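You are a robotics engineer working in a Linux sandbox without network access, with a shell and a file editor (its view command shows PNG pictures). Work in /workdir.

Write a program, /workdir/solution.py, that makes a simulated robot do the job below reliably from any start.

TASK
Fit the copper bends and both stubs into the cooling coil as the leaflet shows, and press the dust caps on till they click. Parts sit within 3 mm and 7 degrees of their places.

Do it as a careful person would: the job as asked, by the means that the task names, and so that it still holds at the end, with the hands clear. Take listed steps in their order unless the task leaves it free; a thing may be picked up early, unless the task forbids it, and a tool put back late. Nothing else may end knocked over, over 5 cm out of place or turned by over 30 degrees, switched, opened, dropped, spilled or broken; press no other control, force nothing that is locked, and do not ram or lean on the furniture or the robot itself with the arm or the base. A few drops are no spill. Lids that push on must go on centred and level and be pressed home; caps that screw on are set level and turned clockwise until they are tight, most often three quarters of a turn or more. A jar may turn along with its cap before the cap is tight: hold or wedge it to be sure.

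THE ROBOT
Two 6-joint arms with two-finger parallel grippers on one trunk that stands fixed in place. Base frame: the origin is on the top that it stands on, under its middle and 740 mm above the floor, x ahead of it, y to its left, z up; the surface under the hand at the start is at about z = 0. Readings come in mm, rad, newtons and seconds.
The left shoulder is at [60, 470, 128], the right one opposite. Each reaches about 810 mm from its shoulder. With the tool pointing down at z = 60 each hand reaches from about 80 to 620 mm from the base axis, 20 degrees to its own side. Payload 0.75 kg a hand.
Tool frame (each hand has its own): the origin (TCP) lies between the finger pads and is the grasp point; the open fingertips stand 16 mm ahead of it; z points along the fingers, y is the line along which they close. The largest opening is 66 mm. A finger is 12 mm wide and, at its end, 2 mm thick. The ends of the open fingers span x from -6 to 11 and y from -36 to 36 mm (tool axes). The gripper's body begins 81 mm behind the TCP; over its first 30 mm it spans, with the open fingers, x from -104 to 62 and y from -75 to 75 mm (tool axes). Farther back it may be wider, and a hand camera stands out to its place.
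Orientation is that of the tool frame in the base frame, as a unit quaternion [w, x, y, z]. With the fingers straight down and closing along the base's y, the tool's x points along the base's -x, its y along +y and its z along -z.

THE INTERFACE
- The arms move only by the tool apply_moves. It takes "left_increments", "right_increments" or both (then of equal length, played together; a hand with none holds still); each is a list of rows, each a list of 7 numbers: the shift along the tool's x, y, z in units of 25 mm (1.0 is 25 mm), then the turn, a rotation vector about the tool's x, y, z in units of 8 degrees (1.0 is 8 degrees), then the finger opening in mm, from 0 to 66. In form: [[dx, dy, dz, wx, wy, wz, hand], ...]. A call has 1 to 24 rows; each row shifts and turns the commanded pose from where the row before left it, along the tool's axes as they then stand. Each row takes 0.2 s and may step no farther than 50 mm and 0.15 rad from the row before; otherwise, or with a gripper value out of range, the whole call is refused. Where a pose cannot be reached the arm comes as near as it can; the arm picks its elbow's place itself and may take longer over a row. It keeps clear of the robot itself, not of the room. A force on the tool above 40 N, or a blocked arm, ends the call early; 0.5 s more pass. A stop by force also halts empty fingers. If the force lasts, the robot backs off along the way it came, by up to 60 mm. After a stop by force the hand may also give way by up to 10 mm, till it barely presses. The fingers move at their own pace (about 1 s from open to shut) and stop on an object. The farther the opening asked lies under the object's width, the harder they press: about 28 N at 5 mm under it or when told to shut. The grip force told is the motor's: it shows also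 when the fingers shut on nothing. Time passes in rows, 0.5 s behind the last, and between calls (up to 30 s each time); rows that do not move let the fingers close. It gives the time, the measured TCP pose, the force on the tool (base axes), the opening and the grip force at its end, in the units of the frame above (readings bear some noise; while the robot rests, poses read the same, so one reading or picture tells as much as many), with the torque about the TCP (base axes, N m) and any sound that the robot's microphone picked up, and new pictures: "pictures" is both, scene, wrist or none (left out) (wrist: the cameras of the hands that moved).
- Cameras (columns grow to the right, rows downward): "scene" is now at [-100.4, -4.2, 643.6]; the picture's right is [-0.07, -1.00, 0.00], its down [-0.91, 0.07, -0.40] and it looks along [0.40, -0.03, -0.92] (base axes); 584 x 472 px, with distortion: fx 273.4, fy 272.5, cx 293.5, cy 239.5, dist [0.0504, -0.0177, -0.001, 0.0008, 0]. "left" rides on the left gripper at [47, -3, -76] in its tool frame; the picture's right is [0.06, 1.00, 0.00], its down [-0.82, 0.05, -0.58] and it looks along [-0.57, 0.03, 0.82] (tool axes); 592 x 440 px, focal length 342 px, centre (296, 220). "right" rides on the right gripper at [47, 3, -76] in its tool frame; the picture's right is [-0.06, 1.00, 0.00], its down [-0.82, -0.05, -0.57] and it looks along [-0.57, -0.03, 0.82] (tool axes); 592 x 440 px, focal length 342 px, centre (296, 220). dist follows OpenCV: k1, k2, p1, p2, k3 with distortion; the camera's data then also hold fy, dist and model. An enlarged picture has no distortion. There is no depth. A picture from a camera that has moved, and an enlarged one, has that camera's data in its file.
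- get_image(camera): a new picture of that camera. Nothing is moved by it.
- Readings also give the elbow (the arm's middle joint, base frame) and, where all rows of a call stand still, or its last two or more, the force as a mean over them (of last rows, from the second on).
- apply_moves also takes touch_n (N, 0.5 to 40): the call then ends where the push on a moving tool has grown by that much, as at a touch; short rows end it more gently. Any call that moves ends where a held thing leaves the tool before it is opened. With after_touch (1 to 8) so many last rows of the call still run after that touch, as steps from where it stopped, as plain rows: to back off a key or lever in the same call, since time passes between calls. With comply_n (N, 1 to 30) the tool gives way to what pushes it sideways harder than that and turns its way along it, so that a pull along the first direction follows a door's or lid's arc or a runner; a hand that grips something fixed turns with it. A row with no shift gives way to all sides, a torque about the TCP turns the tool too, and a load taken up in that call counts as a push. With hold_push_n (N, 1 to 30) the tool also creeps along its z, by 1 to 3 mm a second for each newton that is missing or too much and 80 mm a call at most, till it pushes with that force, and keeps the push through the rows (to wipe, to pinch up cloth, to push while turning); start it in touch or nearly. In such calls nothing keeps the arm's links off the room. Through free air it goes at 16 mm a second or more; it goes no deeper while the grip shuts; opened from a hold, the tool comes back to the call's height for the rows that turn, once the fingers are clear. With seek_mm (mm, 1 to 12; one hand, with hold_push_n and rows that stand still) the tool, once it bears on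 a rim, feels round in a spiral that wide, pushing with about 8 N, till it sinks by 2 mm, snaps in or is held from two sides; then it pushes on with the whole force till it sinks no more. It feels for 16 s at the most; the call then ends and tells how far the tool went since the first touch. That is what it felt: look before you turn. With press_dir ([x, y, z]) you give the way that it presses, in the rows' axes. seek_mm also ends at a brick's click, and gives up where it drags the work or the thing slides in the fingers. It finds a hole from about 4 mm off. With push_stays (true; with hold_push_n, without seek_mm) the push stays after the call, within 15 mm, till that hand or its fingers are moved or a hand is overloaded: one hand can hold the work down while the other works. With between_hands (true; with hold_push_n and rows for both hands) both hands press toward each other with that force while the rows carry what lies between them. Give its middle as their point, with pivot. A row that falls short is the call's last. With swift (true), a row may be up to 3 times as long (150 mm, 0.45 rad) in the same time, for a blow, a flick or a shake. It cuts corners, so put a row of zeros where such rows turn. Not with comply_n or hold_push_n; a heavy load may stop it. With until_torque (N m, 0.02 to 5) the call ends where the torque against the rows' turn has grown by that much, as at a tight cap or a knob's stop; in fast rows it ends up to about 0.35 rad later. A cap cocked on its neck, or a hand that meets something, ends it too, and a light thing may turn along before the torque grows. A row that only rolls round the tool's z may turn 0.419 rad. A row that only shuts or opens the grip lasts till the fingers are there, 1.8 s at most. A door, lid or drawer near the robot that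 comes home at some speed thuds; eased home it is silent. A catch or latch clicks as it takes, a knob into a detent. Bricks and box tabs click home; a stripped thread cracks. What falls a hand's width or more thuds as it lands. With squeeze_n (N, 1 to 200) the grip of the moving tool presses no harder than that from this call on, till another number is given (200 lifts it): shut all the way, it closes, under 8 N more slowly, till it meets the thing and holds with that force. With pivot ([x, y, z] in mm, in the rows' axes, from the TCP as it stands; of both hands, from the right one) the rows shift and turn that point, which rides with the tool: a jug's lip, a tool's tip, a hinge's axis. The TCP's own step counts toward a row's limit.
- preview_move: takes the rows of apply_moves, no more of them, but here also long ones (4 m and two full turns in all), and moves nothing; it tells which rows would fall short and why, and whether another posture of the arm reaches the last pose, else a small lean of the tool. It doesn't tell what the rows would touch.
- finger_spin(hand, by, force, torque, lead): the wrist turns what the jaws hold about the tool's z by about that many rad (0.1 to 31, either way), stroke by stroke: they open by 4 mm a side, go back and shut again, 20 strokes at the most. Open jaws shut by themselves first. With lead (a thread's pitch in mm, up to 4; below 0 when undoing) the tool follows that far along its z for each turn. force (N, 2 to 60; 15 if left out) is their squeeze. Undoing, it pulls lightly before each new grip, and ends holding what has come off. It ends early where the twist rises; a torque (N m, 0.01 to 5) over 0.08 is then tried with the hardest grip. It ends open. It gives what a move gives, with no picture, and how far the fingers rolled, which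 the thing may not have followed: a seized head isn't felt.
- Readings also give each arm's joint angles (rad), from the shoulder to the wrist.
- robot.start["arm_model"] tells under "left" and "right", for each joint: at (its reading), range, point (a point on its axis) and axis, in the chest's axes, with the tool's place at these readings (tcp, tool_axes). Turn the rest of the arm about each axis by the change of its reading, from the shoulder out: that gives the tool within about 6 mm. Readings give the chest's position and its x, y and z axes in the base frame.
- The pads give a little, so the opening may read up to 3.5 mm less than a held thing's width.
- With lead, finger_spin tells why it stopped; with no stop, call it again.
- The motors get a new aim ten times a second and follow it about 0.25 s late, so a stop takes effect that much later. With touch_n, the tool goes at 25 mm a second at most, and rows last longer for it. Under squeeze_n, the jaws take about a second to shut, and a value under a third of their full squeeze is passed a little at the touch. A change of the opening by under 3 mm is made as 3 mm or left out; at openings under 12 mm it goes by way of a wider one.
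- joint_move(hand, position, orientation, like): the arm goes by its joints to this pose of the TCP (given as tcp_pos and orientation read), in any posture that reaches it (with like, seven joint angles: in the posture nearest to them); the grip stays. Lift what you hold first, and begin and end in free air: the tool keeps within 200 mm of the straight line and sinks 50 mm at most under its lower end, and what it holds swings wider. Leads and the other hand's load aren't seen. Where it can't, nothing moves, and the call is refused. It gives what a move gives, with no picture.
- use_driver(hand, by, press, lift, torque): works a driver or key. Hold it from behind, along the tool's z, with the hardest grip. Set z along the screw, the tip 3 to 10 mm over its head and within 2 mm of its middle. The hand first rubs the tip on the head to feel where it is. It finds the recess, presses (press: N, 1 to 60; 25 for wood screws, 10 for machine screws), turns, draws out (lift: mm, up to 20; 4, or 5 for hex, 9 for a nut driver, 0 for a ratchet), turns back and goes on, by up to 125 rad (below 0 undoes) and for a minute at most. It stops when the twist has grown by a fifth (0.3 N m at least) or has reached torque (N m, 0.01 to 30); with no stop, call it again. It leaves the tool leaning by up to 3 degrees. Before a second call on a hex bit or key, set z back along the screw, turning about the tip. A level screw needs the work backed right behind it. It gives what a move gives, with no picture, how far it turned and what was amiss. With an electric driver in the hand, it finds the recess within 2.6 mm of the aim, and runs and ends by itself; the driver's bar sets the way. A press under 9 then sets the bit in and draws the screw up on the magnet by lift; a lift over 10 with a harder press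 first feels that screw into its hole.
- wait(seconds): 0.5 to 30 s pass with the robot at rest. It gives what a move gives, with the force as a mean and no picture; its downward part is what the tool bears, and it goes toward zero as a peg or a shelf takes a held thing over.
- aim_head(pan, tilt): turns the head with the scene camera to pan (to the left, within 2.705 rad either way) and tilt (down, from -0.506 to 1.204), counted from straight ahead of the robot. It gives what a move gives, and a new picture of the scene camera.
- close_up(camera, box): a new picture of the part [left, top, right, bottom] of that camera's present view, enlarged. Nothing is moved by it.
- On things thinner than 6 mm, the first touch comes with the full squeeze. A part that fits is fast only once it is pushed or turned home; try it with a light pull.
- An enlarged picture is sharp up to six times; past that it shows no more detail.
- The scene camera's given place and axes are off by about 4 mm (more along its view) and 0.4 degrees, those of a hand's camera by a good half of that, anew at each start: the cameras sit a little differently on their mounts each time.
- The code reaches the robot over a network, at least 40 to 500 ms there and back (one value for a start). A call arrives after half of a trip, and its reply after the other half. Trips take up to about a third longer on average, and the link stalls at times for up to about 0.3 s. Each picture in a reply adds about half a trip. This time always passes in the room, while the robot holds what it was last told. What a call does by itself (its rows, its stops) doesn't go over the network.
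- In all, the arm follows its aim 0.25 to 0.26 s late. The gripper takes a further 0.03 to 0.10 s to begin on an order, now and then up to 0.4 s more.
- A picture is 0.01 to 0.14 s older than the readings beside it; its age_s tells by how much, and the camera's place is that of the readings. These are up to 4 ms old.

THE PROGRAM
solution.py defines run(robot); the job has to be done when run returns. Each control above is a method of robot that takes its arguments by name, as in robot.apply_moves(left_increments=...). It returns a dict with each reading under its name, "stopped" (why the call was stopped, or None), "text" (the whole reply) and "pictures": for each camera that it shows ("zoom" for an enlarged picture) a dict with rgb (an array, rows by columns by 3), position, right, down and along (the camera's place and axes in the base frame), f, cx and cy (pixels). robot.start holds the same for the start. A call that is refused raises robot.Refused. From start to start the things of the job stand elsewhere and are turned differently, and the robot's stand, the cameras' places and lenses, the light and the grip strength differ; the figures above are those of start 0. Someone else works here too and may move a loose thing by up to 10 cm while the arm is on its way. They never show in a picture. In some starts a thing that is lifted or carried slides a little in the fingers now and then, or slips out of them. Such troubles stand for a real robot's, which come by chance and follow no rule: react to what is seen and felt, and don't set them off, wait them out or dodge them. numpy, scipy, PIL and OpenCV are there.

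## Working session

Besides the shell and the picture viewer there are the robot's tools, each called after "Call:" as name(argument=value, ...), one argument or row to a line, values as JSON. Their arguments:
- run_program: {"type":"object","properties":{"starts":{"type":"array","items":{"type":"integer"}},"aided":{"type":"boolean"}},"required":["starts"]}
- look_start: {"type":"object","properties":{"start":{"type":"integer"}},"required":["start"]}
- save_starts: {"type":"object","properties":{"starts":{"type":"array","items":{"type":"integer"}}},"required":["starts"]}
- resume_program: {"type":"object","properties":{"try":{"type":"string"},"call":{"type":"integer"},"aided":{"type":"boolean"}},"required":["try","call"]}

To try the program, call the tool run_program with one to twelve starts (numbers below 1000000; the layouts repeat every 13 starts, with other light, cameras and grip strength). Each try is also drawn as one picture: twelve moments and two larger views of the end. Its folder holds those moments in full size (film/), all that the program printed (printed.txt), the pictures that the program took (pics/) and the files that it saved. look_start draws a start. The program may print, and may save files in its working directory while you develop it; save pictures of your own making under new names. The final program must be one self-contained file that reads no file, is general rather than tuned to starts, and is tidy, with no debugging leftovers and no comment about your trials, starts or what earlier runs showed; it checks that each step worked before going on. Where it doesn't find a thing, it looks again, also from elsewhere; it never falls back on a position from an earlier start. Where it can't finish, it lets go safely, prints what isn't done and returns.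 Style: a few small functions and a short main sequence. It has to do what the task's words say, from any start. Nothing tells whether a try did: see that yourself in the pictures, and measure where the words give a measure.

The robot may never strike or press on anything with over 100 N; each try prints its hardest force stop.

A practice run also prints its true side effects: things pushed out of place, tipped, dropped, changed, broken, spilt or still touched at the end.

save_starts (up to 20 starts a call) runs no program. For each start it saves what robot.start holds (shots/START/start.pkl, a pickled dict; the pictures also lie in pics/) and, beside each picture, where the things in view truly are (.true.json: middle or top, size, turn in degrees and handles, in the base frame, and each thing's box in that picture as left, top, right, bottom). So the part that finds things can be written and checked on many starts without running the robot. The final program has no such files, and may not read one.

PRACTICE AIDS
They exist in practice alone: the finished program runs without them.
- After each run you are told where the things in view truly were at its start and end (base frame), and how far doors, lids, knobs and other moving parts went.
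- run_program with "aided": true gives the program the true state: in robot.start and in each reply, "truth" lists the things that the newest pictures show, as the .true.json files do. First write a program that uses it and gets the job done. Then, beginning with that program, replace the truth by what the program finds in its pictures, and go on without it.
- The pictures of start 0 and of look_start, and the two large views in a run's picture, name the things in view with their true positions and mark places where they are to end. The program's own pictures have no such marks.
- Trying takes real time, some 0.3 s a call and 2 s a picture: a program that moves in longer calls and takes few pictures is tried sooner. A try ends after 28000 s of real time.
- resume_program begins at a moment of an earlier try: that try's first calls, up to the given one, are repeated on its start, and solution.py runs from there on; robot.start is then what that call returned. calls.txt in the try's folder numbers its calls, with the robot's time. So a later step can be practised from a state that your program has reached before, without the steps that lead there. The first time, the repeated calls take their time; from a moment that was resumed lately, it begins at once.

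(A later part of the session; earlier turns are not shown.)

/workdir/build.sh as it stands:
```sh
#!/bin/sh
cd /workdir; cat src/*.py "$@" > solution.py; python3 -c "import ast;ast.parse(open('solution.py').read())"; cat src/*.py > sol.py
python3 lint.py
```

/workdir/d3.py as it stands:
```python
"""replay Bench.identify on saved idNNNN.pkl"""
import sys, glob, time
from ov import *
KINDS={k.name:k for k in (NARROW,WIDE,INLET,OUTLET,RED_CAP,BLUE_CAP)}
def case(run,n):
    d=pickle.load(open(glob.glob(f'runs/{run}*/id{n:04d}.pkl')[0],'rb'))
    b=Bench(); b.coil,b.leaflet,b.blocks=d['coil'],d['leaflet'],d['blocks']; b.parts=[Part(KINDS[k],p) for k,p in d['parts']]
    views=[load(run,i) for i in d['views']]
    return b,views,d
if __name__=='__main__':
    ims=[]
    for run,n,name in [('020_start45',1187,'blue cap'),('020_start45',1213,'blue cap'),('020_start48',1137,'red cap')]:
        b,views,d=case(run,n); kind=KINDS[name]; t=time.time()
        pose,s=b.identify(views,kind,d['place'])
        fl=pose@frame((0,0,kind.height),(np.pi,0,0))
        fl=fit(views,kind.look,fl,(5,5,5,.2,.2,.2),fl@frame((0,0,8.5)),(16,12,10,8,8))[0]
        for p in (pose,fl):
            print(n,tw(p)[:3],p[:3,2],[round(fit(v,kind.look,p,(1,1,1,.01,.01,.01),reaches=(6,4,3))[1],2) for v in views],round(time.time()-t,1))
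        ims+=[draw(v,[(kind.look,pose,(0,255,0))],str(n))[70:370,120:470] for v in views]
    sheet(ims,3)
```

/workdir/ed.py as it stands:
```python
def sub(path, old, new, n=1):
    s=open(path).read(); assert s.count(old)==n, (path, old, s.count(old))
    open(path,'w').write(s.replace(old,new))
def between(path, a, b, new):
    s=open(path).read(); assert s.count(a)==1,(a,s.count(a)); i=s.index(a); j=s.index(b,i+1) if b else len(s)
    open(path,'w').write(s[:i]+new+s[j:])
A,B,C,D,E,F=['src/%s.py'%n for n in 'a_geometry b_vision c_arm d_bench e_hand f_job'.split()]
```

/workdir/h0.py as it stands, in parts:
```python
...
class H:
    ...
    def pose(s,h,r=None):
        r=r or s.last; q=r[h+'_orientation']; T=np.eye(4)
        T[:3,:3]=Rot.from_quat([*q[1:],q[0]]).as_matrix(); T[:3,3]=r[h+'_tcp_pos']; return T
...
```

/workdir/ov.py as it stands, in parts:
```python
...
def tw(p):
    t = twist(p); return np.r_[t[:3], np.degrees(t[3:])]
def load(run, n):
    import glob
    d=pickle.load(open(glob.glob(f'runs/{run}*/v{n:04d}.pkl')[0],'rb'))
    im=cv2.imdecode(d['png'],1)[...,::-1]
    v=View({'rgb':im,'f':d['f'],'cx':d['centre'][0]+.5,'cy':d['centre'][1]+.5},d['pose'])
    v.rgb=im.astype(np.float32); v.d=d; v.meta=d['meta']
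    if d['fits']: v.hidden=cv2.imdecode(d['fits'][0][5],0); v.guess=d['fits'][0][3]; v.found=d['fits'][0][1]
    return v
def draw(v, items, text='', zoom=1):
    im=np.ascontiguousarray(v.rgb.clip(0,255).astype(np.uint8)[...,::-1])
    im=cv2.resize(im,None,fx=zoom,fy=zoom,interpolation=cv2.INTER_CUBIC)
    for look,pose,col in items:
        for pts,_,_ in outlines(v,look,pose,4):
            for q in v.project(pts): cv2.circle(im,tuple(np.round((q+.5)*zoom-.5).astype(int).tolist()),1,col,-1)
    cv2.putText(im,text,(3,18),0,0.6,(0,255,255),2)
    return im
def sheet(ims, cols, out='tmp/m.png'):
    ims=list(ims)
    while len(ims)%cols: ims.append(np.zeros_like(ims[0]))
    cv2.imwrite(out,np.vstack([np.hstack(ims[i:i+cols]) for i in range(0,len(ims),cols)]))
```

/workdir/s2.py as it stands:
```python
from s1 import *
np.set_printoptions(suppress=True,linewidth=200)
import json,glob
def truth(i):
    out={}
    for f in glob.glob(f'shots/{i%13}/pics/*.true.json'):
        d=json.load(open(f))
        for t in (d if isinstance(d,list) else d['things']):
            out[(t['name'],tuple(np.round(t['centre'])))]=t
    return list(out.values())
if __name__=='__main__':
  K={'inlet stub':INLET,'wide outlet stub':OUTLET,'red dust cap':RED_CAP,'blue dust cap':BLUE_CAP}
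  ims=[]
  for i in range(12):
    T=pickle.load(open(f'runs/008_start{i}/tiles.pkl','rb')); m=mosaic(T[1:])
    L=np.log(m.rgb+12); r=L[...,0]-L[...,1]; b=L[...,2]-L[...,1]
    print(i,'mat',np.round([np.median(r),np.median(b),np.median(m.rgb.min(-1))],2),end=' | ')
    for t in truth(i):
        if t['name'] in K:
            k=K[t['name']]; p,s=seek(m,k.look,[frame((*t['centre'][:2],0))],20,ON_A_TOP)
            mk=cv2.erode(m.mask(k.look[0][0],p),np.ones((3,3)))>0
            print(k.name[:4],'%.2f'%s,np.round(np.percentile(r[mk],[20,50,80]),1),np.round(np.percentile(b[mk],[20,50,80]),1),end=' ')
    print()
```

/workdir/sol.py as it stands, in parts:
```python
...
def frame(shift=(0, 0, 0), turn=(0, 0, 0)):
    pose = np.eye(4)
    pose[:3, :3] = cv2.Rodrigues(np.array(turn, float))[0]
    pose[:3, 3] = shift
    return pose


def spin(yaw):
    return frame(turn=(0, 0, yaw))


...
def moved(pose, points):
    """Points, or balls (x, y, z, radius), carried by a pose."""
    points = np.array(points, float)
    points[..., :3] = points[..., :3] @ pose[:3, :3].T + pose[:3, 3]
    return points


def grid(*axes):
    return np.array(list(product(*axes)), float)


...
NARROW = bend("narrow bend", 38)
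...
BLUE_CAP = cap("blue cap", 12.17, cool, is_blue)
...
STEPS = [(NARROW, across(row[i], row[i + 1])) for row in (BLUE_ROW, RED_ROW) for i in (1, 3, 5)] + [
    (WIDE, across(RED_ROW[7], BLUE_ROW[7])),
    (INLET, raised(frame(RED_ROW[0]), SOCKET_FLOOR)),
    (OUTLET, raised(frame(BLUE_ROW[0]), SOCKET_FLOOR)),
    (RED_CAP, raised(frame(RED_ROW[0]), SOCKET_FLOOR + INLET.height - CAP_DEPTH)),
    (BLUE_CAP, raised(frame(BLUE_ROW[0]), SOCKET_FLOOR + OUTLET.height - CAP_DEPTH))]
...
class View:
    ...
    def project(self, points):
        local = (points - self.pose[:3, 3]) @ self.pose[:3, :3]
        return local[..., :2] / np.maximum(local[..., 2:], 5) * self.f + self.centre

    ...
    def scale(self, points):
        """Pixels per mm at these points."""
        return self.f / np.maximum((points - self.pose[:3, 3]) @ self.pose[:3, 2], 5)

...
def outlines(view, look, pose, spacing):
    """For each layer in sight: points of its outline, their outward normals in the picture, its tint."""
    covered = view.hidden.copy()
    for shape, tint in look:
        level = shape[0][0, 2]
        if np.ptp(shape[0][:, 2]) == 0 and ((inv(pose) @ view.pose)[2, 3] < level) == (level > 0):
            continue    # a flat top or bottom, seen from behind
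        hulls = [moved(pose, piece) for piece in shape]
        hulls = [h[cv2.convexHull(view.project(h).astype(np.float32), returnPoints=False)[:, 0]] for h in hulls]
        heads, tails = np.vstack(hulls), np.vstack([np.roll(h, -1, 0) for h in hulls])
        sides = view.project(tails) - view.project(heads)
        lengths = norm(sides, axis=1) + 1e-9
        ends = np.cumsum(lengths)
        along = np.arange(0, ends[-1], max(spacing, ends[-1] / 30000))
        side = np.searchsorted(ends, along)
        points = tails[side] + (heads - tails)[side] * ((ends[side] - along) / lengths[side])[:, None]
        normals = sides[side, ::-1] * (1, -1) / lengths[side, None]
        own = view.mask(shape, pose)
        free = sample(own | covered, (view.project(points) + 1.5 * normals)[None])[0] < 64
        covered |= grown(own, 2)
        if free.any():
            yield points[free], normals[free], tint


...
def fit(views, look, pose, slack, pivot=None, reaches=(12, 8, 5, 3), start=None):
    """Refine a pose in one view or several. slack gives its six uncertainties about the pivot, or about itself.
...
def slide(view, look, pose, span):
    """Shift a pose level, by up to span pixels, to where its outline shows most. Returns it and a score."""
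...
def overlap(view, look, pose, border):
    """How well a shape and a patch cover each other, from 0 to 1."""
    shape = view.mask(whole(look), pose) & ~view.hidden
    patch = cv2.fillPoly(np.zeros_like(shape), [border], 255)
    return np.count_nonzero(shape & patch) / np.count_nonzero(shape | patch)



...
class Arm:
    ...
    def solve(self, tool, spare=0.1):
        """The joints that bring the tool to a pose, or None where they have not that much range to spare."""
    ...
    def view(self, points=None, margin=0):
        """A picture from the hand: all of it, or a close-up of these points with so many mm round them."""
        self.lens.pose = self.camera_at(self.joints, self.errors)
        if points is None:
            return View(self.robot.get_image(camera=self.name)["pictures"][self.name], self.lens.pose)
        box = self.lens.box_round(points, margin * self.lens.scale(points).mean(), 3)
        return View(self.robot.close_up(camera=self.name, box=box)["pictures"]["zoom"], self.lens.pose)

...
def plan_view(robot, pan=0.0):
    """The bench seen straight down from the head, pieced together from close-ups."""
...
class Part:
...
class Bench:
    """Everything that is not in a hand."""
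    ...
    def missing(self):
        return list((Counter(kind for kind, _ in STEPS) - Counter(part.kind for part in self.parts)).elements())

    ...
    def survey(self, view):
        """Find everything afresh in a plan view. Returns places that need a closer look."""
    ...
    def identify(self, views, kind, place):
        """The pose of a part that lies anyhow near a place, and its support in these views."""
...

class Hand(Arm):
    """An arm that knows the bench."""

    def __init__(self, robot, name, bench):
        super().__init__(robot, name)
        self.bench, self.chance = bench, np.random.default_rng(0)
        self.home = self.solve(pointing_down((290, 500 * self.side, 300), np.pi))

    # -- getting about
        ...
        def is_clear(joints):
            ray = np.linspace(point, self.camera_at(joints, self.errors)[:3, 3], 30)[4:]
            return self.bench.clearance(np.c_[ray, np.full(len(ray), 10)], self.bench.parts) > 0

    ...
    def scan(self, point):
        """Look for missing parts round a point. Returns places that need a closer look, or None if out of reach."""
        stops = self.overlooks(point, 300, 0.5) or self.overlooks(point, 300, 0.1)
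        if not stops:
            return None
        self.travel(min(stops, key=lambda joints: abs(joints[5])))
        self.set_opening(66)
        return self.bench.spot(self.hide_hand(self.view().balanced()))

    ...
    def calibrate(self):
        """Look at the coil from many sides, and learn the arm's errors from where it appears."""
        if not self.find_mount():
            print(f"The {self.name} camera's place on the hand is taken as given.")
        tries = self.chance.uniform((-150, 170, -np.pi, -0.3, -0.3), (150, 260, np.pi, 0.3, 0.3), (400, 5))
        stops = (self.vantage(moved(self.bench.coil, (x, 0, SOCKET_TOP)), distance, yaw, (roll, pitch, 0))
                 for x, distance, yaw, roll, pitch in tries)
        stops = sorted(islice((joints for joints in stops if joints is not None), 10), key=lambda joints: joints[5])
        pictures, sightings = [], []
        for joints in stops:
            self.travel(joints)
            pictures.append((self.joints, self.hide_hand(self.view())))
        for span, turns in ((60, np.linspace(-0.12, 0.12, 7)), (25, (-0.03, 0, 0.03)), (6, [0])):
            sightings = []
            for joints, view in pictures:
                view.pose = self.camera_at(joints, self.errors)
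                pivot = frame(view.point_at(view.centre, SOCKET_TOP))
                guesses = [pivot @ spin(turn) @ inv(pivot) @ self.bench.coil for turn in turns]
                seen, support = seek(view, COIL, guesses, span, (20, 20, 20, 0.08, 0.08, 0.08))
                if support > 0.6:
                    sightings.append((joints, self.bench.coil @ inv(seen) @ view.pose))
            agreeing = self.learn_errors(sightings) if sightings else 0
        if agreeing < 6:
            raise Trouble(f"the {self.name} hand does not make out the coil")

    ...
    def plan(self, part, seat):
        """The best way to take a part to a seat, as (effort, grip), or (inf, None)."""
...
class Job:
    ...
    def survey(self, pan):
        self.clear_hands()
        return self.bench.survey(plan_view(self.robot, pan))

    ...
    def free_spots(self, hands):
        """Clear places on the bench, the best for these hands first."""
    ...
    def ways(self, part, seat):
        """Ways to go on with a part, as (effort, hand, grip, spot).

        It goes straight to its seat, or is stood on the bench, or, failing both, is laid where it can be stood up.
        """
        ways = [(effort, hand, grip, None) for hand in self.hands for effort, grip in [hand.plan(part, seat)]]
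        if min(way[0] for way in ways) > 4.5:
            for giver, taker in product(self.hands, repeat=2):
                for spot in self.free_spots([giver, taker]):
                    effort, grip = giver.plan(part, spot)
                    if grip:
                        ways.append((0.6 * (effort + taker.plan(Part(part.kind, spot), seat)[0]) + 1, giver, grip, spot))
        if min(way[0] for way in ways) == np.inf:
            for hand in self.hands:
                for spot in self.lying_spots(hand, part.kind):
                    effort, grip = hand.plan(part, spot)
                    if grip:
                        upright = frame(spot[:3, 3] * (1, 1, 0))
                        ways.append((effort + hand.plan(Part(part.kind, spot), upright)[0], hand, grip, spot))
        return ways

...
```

View /workdir/tmp/m.png

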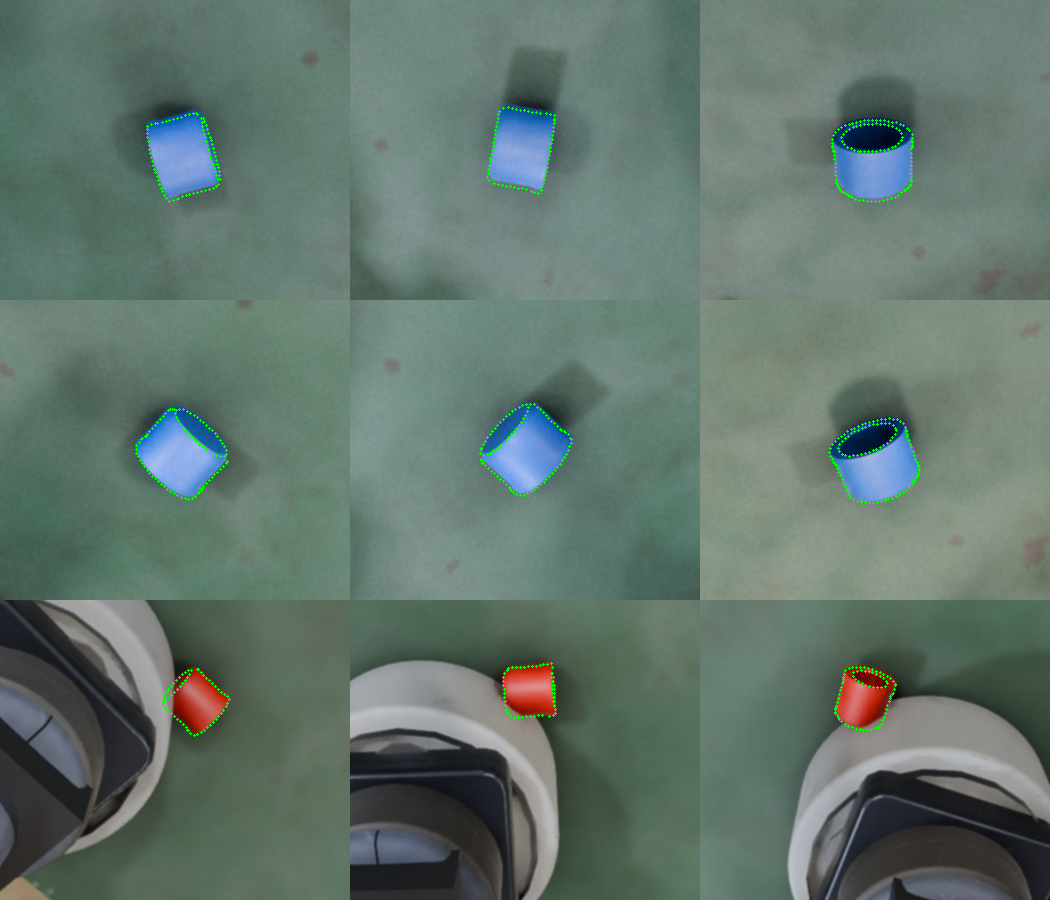

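```bash
cd /workdir && cat > d4.py <<'EOF'
from d3 import *
b,views,d=case('020_start45',1187); kind=BLUE_CAP
pose0,s=b.identify(views,kind,d['place'])
v=load('020_start45',1190); ims=[]
for turn in (0,-.35,.35):
    g=frame(pose0[:3,3],(0,0,turn))@frame(-pose0[:3,3])@pose0
    p,sc=slide(v,kind.look,g,14*v.scale(g[:3,3]))
    for sl in ((5,5,1.5,.03,.03,.2),(5,5,5,.15,.15,.2)):
        q,su=fit(v,kind.look,p,sl,frame(p[:3,3]),(8,5,3,3))
        print(turn,round(sc,2),round(su,2),q[:3,3],q[:3,2])
        ims.append(draw(v,[(kind.look,p,(255,0,255)),(kind.look,q,(0,255,0))],'%.2f'%su,2)[200:680,380:880])
sheet(ims,3)
EOF
python3 d4.py
```

```text
0 0.22 0.31 [  83.5  -116.03   12.68] [ 0.73 -0.68 -0.04]
0 0.22 0.33 [  83.76 -116.43   13.41] [ 0.74 -0.67 -0.1 ]
-0.35 0.11 0.17 [  92.05 -123.25   11.99] [ 0.56 -0.83 -0.04]
-0.35 0.11 0.17 [  94.33 -125.59   13.41] [ 0.47 -0.87  0.11]
0.35 0.11 0.18 [  83.66 -121.4    12.13] [ 0.91 -0.41 -0.03]
0.35 0.11 0.22 [  83.57 -121.25   11.95] [ 0.9  -0.43 -0.06]
```

View /workdir/tmp/m.png

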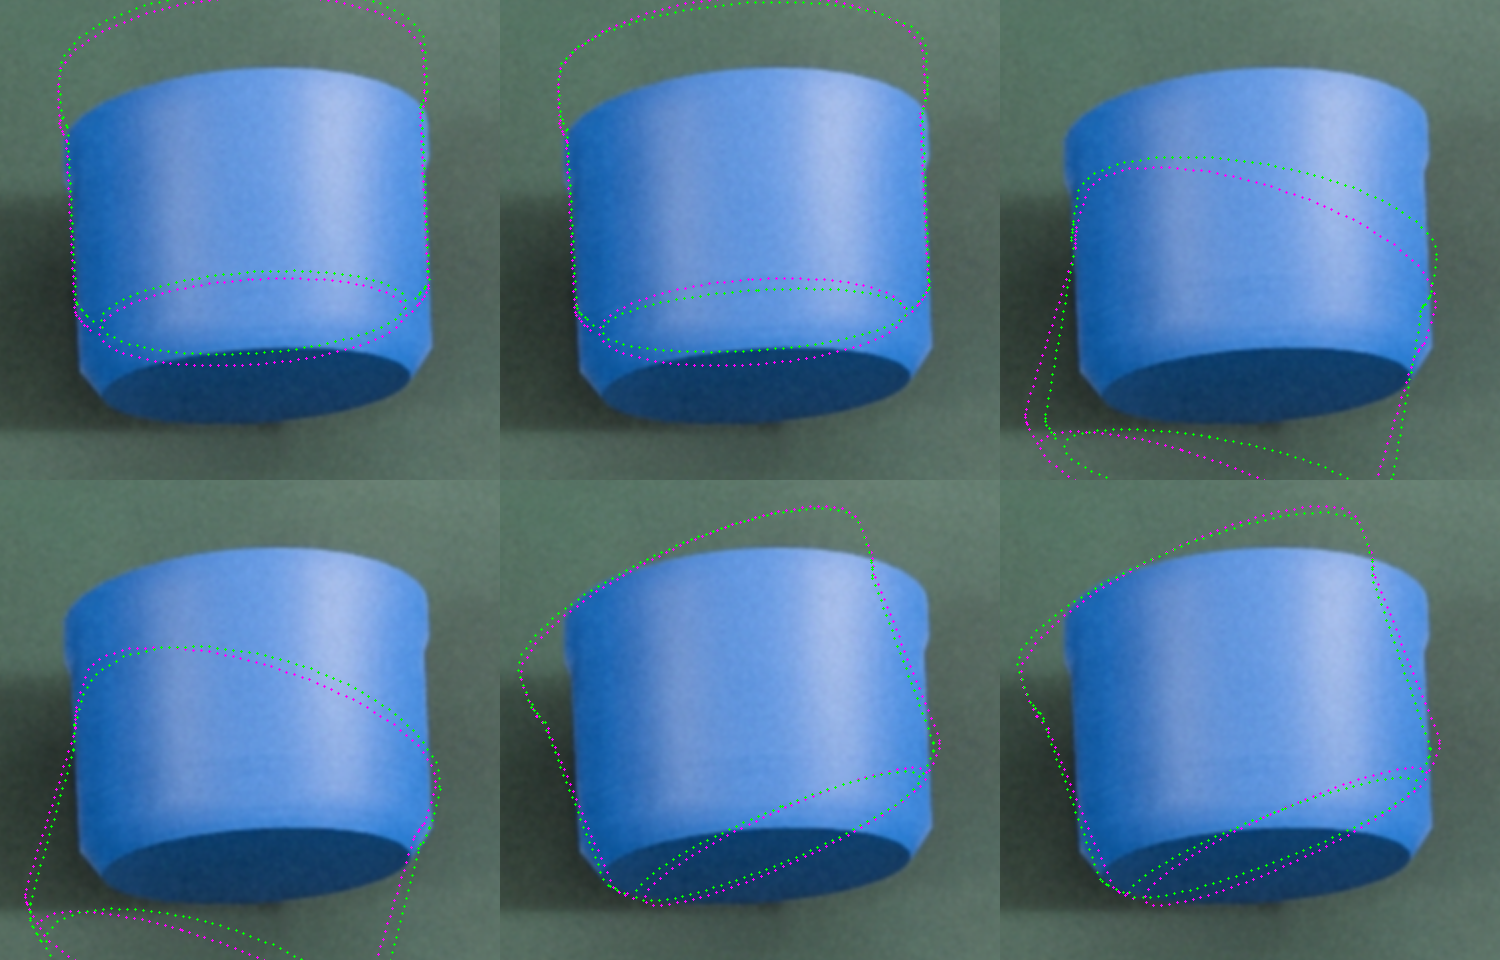

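```bash
cd /workdir
python3 - <<'EOF'
from ed import *
sub(B,"""            continue    # a flat top or bottom, seen from behind
""","""            continue    # a flat top or bottom, seen from behind
        if tint is pale and pose[2, 2] < 0.7:
            continue    # turned away from the light
""")
EOF
grep -n "support <" tmp/src_018/e_hand.py; ./build.sh; python3 d4.py; cat p2.py | head -40
```

```text
123:        if support < 0.5 and view.project(near)[1] > 0:
140:        if support < 0.65:
160:        if support < 0.4:
247:        if support < 0.5:
long lines [730, 821, 822, 849, 1032, 1214, 1388, 1401]
0 0.46 0.99 [  87.16 -119.35   12.09] [ 0.73 -0.68 -0.03]
0 0.46 0.98 [  87.13 -119.31   11.95] [ 0.73 -0.68 -0.02]
-0.35 0.19 0.97 [  87.15 -119.32   12.01] [ 0.73 -0.68 -0.03]
-0.35 0.19 1.0 [  87.1  -119.31   11.9 ] [ 0.73 -0.68 -0.03]
0.35 0.18 0.98 [  87.16 -119.37   12.14] [ 0.73 -0.68 -0.03]
0.35 0.18 0.99 [  87.14 -119.32   11.98] [ 0.73 -0.68 -0.02]
"""offline regrasp planning on fallen parts"""
import time
from ov import *
from d1 import scene
C,S=pickle.load(open('runs/019_start48/calls.pkl','rb'))
class R: start=dict(S,pictures={a:dict(rgb=np.zeros((440,592,3)),f=342,cx=296,cy=220,position=(0,0,0),right=(1,0,0),down=(0,1,0),along=(0,0,1)) for a in ('left','right')})
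D,v,b,s=scene('runs/019_start48'); job=Job(R); job.bench.__dict__.update(b.__dict__); b=job.bench
base=[p for p in b.parts if p.kind is NARROW]; blk=min(b.blocks,key=lambda x:x[1,3])
flip=frame((0,0,17),(np.pi,0,0))
cases=[(k,frame(at,(0,0,y))@k.lying) for k in (NARROW,INLET,RED_CAP) for at,y in (((420,120,0),0),((420,120,0),1.6),((520,-250,0),1.6),((520,-250,0),4.7),((150,-150,0),3.1))]
cases+=[(BLUE_CAP,frame((520,-250,0))@flip),(RED_CAP,frame((150,-150,0))@flip),(WIDE,blk@frame((0,0,19))@WIDE.lying),(NARROW,blk@frame((0,0,19))),(OUTLET,b.coil@frame((-160,10,100))@OUTLET.lying),(RED_CAP,b.coil@frame((-155,20,100))@flip)]
for k,pose in cases:
    part=Part(k,pose); b.parts=base+[part]; seat=b.coil@[s for kk,s in STEPS if kk is k][0]; t0=time.time(); out=[]
    for _ in range(5):
        e,h,g,spot=min(job.ways(part,seat),key=lambda w:w[0])
        if e==np.inf: out.append('NONE'); break
        out.append('%s e%.0f lean%d->%s'%(h.name[0],e,np.degrees(np.arccos(-g.tool[2,2])),'seat' if spot is None else 'up' if spot[2,2]>.9 else 'lie'))
        if spot is None: break
        part.pose=spot
    print(k.name[:6],pose[:3,3].round().astype(int).tolist(),round(pose[2,2]),'; '.join(out),'%.0fs'%(time.time()-t0))
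```

```bash
cd /workdir && cat > p3.py <<'EOF'
"""can a bend lying among the sockets be reached with a smaller gape?"""
from d3 import *
C,S=pickle.load(open('runs/019_start48/calls.pkl','rb'))
class R: start=dict(S,pictures={a:dict(rgb=np.zeros((440,592,3)),f=342,cx=296,cy=220,position=(0,0,0),right=(1,0,0),down=(0,1,0),along=(0,0,1)) for a in ('left','right')})
ims=[]
for run,n in (('020_start41',317),('020_start42',235)):
    b,views,d=case(run,n); pose,s=b.identify(views,NARROW,d['place'])
    ims+=[draw(v,[(NARROW.look,pose,(0,255,0))],str(n))[20:420,60:540] for v in views]
    job=Job(R); job.bench.__dict__.update(b.__dict__); b=job.bench; part=Part(NARROW,pose); b.parts.append(part)
    print('in coil frame',tw(inv(b.coil)@pose))
    for gape in (20,12,8,5):
        sol.GAPE=gape
        e,h,g,spot=min(job.ways(part,b.coil@STEPS[3][1]),key=lambda w:w[0])
        print(run,gape,e,h.name,g and tw(g.tool))
sheet(ims,3)
EOF
python3 p3.py
```

```text
in coil frame [ 15.92  32.07 107.97  77.77 -54.45 -52.92]
020_start41 20 inf left None
020_start41 12 inf left None
020_start41 8 inf left None
020_start41 5 inf left None
in coil frame [ 97.2   36.97 107.49  88.58  15.17  15.33]
020_start42 20 inf left None
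020_start42 12 inf left None
020_start42 8 inf left None
020_start42 5 inf left None
```

View /workdir/tmp/m.png

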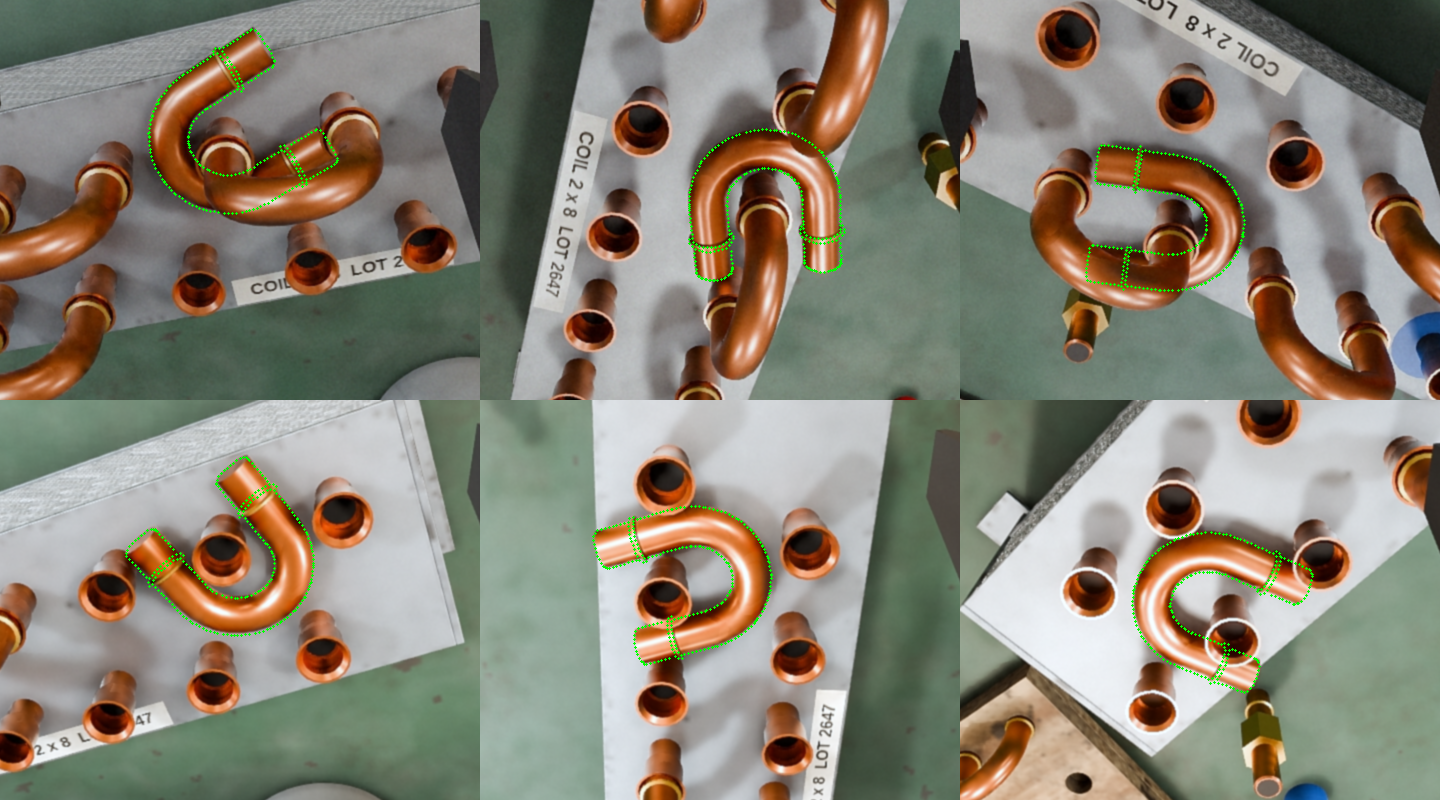

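```bash
cd /workdir
awk 'length>120{print FILENAME":"FNR": "$0}' src/*.py; cat lint.py; cat sm.py; sed -n 1,30p s3.py
```

```text
src/c_arm.py:245:                 step = -np.linalg.solve(rates.T @ (rates * weights[:, None]) + unit, rates.T @ (weights * miss) + scaled)
src/d_bench.py:86:     ROBOT_BALLS = np.vstack([np.linspace((0, 0, 0, 56), (-230, 0, 420, 40), 14), grid([60], (-470, 470), (40, 120), [85])])
src/d_bench.py:87:     ROBOT_BOXES = [(frame((60, y, 0), (0, 0, yaw)), (102, 42, 25)) for y in (-470, 470) for yaw in np.arange(4) * np.pi / 4]
src/d_bench.py:114:         """The smallest gap between these balls and anything. The bench's top is known well, so its gap counts sixfold."""
src/e_hand.py:89:         return sorted(filter(is_clear, (joints for joints in stops if joints is not None)), key=lambda joints: joints[5])
src/e_hand.py:271:             guesses, slack = [slide(view, part.look, seat, 10 * view.scale(seat[:3, 3]))[0]], (3, 3, 2, 0.04, 0.04, 0.01)
src/f_job.py:89:         return [spot @ spin(yaw) @ kind.lying for spot in self.free_spots([hand])[:2] for yaw in np.arange(0, 6.28, 0.8)]
src/f_job.py:102:                         ways.append((0.6 * (effort + taker.plan(Part(part.kind, spot), seat)[0]) + 1, giver, grip, spot))
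import dis,builtins,sys,re,types
src=open('solution.py').read(); code=compile(src,'solution.py','exec'); m=types.ModuleType('x'); sys.modules['x']=m; g=m.__dict__; exec(code,g)
def walk(c):
    for i in dis.get_instructions(c):
        if i.opname=='LOAD_GLOBAL' and i.argval not in g and not hasattr(builtins,i.argval): print('UNDEFINED',i.argval,c.co_name)
    for k in c.co_consts:
        if hasattr(k,'co_code'): walk(k)
walk(code)
s=open('sol.py').read()
un=[n for n in set(re.findall(r'def (\w+)',s))|{k for k in g if re.search(r'\b'+k+r'\b',s)} if len(re.findall(r'\b'+n+r'\b',s))==1 and n not in('run','__init__')]
if un: print('unused',un)
long=[i+1 for i,l in enumerate(s.splitlines()) if len(l)>120]
if long: print('long lines',long)
"""summary of runs: sm.py prefix"""
import sys,glob,re,numpy as np
num=lambda s:[float(x) for x in re.findall(r'-?\d+\.?\d*(?:e[-+]\d+)?',s)]
for d in sorted(glob.glob(f'runs/{sys.argv[1]}*')):
    try: L=open(d+'/log.txt').read().splitlines()
    except OSError: print(d,open(d+'/printed.txt').read()); continue
    mins={}; ev=[]
    for l in L:
        m=re.match(r'\s*\[(\d+)\]\s+(\w+) (.*)',l)
        if not m: continue
        n,k,r=int(m[1]),m[2],m[3]
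        if 'RAISED' in r:
            e='%d %s'%(n,r.split('(',1)[1][1:46])
            if e not in ev: ev.append(e)
            continue
        if k in('sight','inspect','sight_coil','sight_fitted'):
            v=num(r); mins[k]=min(mins.get(k,(9,0)),(v[0],n))
            if k=='inspect' and (np.linalg.norm(v[1:4])>1.8 or abs(v[5])>2.2): ev.append('%d slid%s'%(n,np.round(v[1:7],1).tolist()))
            if k=='sight' and np.linalg.norm(v[4:7])>6: ev.append('%d moved%s'%(n,np.round(v[4:7]).tolist()))
            if k=='sight_coil' and np.linalg.norm(v[1:4])>2: ev.append('%d coil%s'%(n,np.round(v[1:4],1).tolist()))
        if k=='lower' and 'False' in r: ev.append('%d stuck'%n)
        if k in('TEXT','STOPPED'): ev.append('%d %s'%(n,r.replace('heard: ','')[:40]))
    print(d[5:],' '.join('%s %.2f@%d'%(k[-4:],*v) for k,v in mins.items()),'|','; '.join(ev[:14]),'|',open(d+'/printed.txt').read().strip().splitlines()[-1][:40])
import sol,time
from s2 import *
class R:
    def __init__(s,T): s.T=T
    def aim_head(s,**k): s.i=0; return {'pictures':{'scene':s.T[0]}}
    def close_up(s,**k): s.i+=1; return {'pictures':{'zoom':s.T[[0,1,3,2,4,6,5,7,9,8][s.i]]}}
o=sol.recognise
def rec(*a):
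    r=o(*a); r[1]>0.9 and print('   rec',a[2].name,np.round(r[0][:3,3]),round(r[0][2,2],1),round(r[1],2),end=""); return r
sol.recognise=rec
os_=sol.seek
def sk(v,look,*a,**k):
    r=os_(v,look,*a,**k)
    for n in ('COIL','BLOCK','LEAFLET'):
        if look is getattr(sol,n): print('   ',n,None if r[0] is None else np.round(r[0][:3,3]),round(r[1],2),end='')
    return r
sol.seek=sk
for i in map(int,sys.argv[1:]) if sys.argv[1:] else range(12):
    T=pickle.load(open(f'runs/008_start{i}/tiles.pkl','rb')); t0=time.time()
    v=plan_view(R(T)); b=Bench(); b.survey(v)
    tr=np.array([t['centre'] for t in truth(i)])
    v.hidden[:]=0
    print("\n",i,'%.1fs'%(time.time()-t0),'missing',[k.name for k in b.missing()],'err',[int(norm(tr[:,:2]-p.pose[:2,3],axis=1).min()) for p in b.parts],
      [[int(100*fit(v,k.look[:-1],bl@s,(1,1,.5,.01,.01,.02),reaches=(4,3,3))[1]) for k in (NARROW,WIDE)] for bl in b.blocks for s in BLOCK_SLOTS])
```

```bash
cd /workdir && python3 - <<'EOF'
from ed import *
sub(C,"""                step = -np.linalg.solve(rates.T @ (rates * weights[:, None]) + unit, rates.T @ (weights * miss) + scaled)
""","""                weighted = rates.T * weights
                step = -np.linalg.solve(weighted @ rates + unit, weighted @ miss + scaled)
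""")
between(D,"    ROBOT_BALLS = ","\n    def __init__","""    ROBOT_BALLS = np.vstack([np.linspace((0, 0, 0, 56), (-230, 0, 420, 40), 14),
                             grid([60], (-470, 470), (40, 120), [85])])
    ROBOT_BOXES = [(frame((60, y, 0), (0, 0, yaw)), (102, 42, 25))
                   for y in (-470, 470) for yaw in np.arange(4) * np.pi / 4]
""")
sub(D,"The smallest gap between these balls and anything. The bench's top is known well, so its gap counts sixfold.",
      "The smallest gap between these balls and anything. The well known bench top's gap counts sixfold.")
sub(E,"""        return sorted(filter(is_clear, (joints for joints in stops if joints is not None)), key=lambda joints: joints[5])
""","""        return sorted((joints for joints in stops if joints is not None and is_clear(joints)), key=wrist_roll)
""")
sub(E,"None), 10), key=lambda joints: joints[5])","None), 10), key=wrist_roll)")
sub(E,"key=lambda joints: abs(joints[5]))","key=lambda joints: abs(wrist_roll(joints)))")
sub(E,"""class Hand(Arm):""","""def wrist_roll(joints):
    return joints[5]


class Hand(Arm):""")
sub(E,"""            guesses, slack = [slide(view, part.look, seat, 10 * view.scale(seat[:3, 3]))[0]], (3, 3, 2, 0.04, 0.04, 0.01)
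""","""            guesses = [slide(view, part.look, seat, 10 * view.scale(seat[:3, 3]))[0]]
            slack = (3, 3, 2, 0.04, 0.04, 0.01)
""")
sub(F,"""        return [spot @ spin(yaw) @ kind.lying for spot in self.free_spots([hand])[:2] for yaw in np.arange(0, 6.28, 0.8)]
""","""        spots = self.free_spots([hand])[:2]
        return [spot @ spin(yaw) @ kind.lying for spot in spots for yaw in np.arange(0, 6.28, 0.8)]
""")
sub(F,"""                        ways.append((0.6 * (effort + taker.plan(Part(part.kind, spot), seat)[0]) + 1, giver, grip, spot))
""","""                        onward = taker.plan(Part(part.kind, spot), seat)[0]
                        ways.append((0.6 * (effort + onward) + 1, giver, grip, spot))
""")
sub(F,"""                        upright = frame(spot[:3, 3] * (1, 1, 0))
                        ways.append((effort + hand.plan(Part(part.kind, spot), upright)[0], hand, grip, spot))
""","""                        onward = hand.plan(Part(part.kind, spot), frame(spot[:3, 3] * (1, 1, 0)))[0]
                        ways.append((effort + onward, hand, grip, spot))
""")
EOF
./build.sh
cat > s4.py <<'EOF'
"""survey on the saved tiles of all layouts"""
import sol,time,sys,pickle,json,glob
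from ov import *
class R:
    def __init__(s,T): s.T=T
    def aim_head(s,**k): s.i=0; return {'pictures':{'scene':s.T[0]}}
    def close_up(s,**k): s.i+=1; return {'pictures':{'zoom':s.T[[0,1,3,2,4,6,5,7,9,8][s.i]]}}
for i in range(12):
    T=pickle.load(open(f'runs/008_start{i}/tiles.pkl','rb')); t0=time.time()
    v=plan_view(R(T)); b=Bench(); leads=b.survey(v)
    print(i,'%.1fs'%(time.time()-t0),'leaflet',b.leaflet is not None,'blocks',len(b.blocks),'missing',[k.name for k in b.missing()],'leads',np.round(leads).tolist())
EOF
python3 s4.py
```

```text
0 3.3s leaflet True blocks 2 missing ['outlet stub'] leads [[234.0, 68.0, 10.0]]
1 3.7s leaflet True blocks 2 missing ['red cap'] leads [[275.0, -8.0, 106.0]]
2 3.9s leaflet True blocks 2 missing ['inlet stub'] leads [[368.0, 86.0, 10.0], [-15.0, -433.0, 78.0], [52.0, 393.0, 170.0], [5.0, -414.0, 162.0], [-70.0, 444.0, 10.0], [25.0, 396.0, 154.0], [420.0, -525.0, 10.0]]
3 3.6s leaflet True blocks 2 missing [] leads []
4 3.0s leaflet True blocks 2 missing ['blue cap'] leads []
5 4.1s leaflet True blocks 2 missing [] leads []
6 4.4s leaflet True blocks 2 missing [] leads []
7 3.7s leaflet True blocks 2 missing [] leads []
8 3.5s leaflet True blocks 2 missing ['inlet stub'] leads [[346.0, -117.0, 10.0], [48.0, 393.0, 166.0], [-6.0, -412.0, 142.0], [20.0, 395.0, 154.0], [414.0, -520.0, 10.0]]
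9 3.2s leaflet True blocks 2 missing [] leads []
10 3.5s leaflet True blocks 2 missing [] leads []
11 2.7s leaflet True blocks 2 missing ['red cap'] leads [[262.0, -92.0, 106.0]]
```

```bash
cd /workdir && grep -n -A22 "def recognise" tmp/src_018/d_bench.py; grep -n -A22 "def spot" tmp/src_018/d_bench.py; cat > s5.py <<'EOF'
import sol,time,sys,pickle
from ov import *
class R:
    def __init__(s,T): s.T=T
    def aim_head(s,**k): s.i=0; return {'pictures':{'scene':s.T[0]}}
    def close_up(s,**k): s.i+=1; return {'pictures':{'zoom':s.T[[0,1,3,2,4,6,5,7,9,8][s.i]]}}
o=sol.find_upright; ims=[]
def rec(v,border,kind):
    r=o(v,border,kind)
    if r[1]>0.9:
        ov_=overlap(v,kind.look,r[0],border)
        print('   ',kind.name[:6],np.round(r[0][:2,3]),'%.2f+%.2f'%(r[1]-ov_,ov_),end="")
        if i in (0,2,8) and not kind.is_cap and r[1]<1.45:
            c=v.project(moved(r[0],(0,0,35))).astype(int); im=draw(v,[(kind.look,r[0],(0,255,0))],'',3)
            cv2.polylines(im,[border*3+1],True,(255,0,255))
            ims.append(im[3*c[1]-180:3*c[1]+180,3*c[0]-150:3*c[0]+150].copy())
    return r
sol.find_upright=rec
for i in range(12):
    T=pickle.load(open(f'runs/008_start{i}/tiles.pkl','rb')); print(i,end='')
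    v=plan_view(R(T)); b=Bench(); leads=b.survey(v); print()
sheet(ims,5)
EOF
python3 s5.py
```

```text
61:def recognise(view, border, kind):
62-    """The pose, standing or else lying, in which a part explains a patch best, and a score up to 2."""
63-    def match(rests, turns):
64-        guesses = []
65-        for rest, yaw in product(rests, turns):
66-            middle = moved(spin(yaw) @ rest, (0, 0, kind.height / 2))
67-            guesses.append(frame(view.point_at(border.mean(0), middle[2]) - middle) @ spin(yaw) @ rest)
68-        pose, support = seek(view, kind.look, guesses, 25 * view.scale(guesses[0][:3, 3]), ON_A_TOP)
69-        return pose, support + overlap(view, kind.look, pose, border)
70-
71-    standing = match([np.eye(4)], np.arange(0, 1 if kind.is_round else np.pi, 0.35))
72-    return standing if standing[1] > 1.45 else best([standing, match(kind.rests, np.arange(0, 6.28, 0.35))])
73-
74-
75-@dataclass(eq=False)
76-class Part:
77-    kind: Kind
78-    pose: np.ndarray
79-    fitted: bool = False
80-
81-    @property
82-    def look(self):
83-        """Without the feet, if they are in holes."""
155:    def spot(self, view):
156-        """Look for the missing parts among the patches that nothing known accounts for."""
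157-        for pose, half in self.boxes():
158-            view.hide([grid(*[(-1, 1)] * 3) * half], pose)
159-        for shape, pose in [(COIL[0][0], self.coil)] + [(part.kind.shape, part.pose) for part in self.parts]:
160-            view.hide(shape, pose, 3)
161-        findings = [(kind, border.tobytes(), *recognise(view, border, kind))
162-                    for kind in dict.fromkeys(self.missing()) for border in patches(view, kind.colour, 150, 3500, 3)]
163-        explained = set()
164-        for kind, patch, pose, score in sorted(findings, key=lambda finding: -finding[-1]):
165-            if score > 1.3 and kind in self.missing() and patch not in explained:
166-                self.parts.append(Part(kind, pose))
167-                explained.add(patch)
0    inlet  [ 245. -246.] 0.92+0.87    outlet [214.  65.] 0.82+0.53    outlet [ 245. -246.] 0.54+0.80    red ca [ 205. -399.] 0.98+0.91    blue c [ 234. -129.] 0.92+0.94
1    inlet  [110. 154.] 0.55+0.78    inlet  [304. 305.] 0.92+0.92    outlet [110. 154.] 0.91+0.85    outlet [304. 305.] 0.71+0.83    red ca [337.  -9.] 0.64+0.45    blue c [220. 391.] 0.96+0.96
2    inlet  [337.  82.] 0.74+0.62    inlet  [ 355. -128.] 0.50+0.77    outlet [ 355. -128.] 0.99+0.89    red ca [389. -78.] 1.00+0.95    blue c [ 157. -326.] 0.93+0.96
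3    inlet  [331. -92.] 0.80+0.90    inlet  [390.  66.] 0.53+0.75    outlet [390.  66.] 0.97+0.87    red ca [ 118. -208.] 0.93+0.95    blue c [ 403. -121.] 0.92+0.96
4    inlet  [386. -55.] 0.80+0.77    inlet  [ 367. -234.] 0.80+0.85    outlet [386. -55.] 1.00+0.81    outlet [ 375. -240.] 0.38+0.66    red ca [ 489. -188.] 0.99+0.95
5    inlet  [ 176. -174.] 0.89+0.87    inlet  [399. 122.] 0.39+0.59    outlet [ 177. -174.] 0.53+0.84    outlet [389. 120.] 0.82+0.67    red ca [150.  -5.] 0.89+0.98    blue c [ 265. -219.] 0.95+0.97
6    inlet  [ 371. -241.] 0.91+0.89    inlet  [425. -48.] 0.52+0.76    outlet [ 371. -242.] 0.51+0.80    outlet [426. -48.] 0.96+0.88    red ca [ 511. -138.] 0.98+0.95    blue c [ 547. -229.] 0.99+0.97
7    inlet  [ 343. -107.] 0.48+0.75    inlet  [396. 125.] 0.90+0.69    outlet [ 343. -107.] 0.96+0.86    outlet [396. 125.] 0.96+0.72    red ca [  66. -288.] 0.97+0.95    blue c [ 141. -231.] 0.92+0.95
8    inlet  [ 71. -72.] 0.54+0.55    inlet  [ 319. -109.] 0.61+0.69    outlet [ 71. -73.] 0.97+0.62    red ca [356. -41.] 1.00+0.96    blue c [ 226. -302.] 0.95+0.97
9    inlet  [ 103. -155.] 0.83+0.80    inlet  [ 177. -224.] 0.55+0.77    outlet [ 103. -155.] 0.53+0.80    outlet [ 177. -224.] 0.92+0.85    red ca [ 560. -125.] 0.97+0.94    blue c [ 238. -303.] 0.97+0.96
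10    inlet  [   1. -129.] 0.84+0.83    inlet  [ 392. -133.] 0.52+0.75    outlet [ 392. -134.] 0.97+0.87    red ca [ 519. -134.] 0.98+0.97    blue c [ 448. -278.] 0.97+0.97
11    inlet  [325.  19.] 0.93+0.65    inlet  [388.  -5.] 0.51+0.57    outlet [388.  -5.] 0.94+0.68    red ca [ 327. -106.] 0.62+0.38    blue c [403. -80.] 0.96+0.97
```

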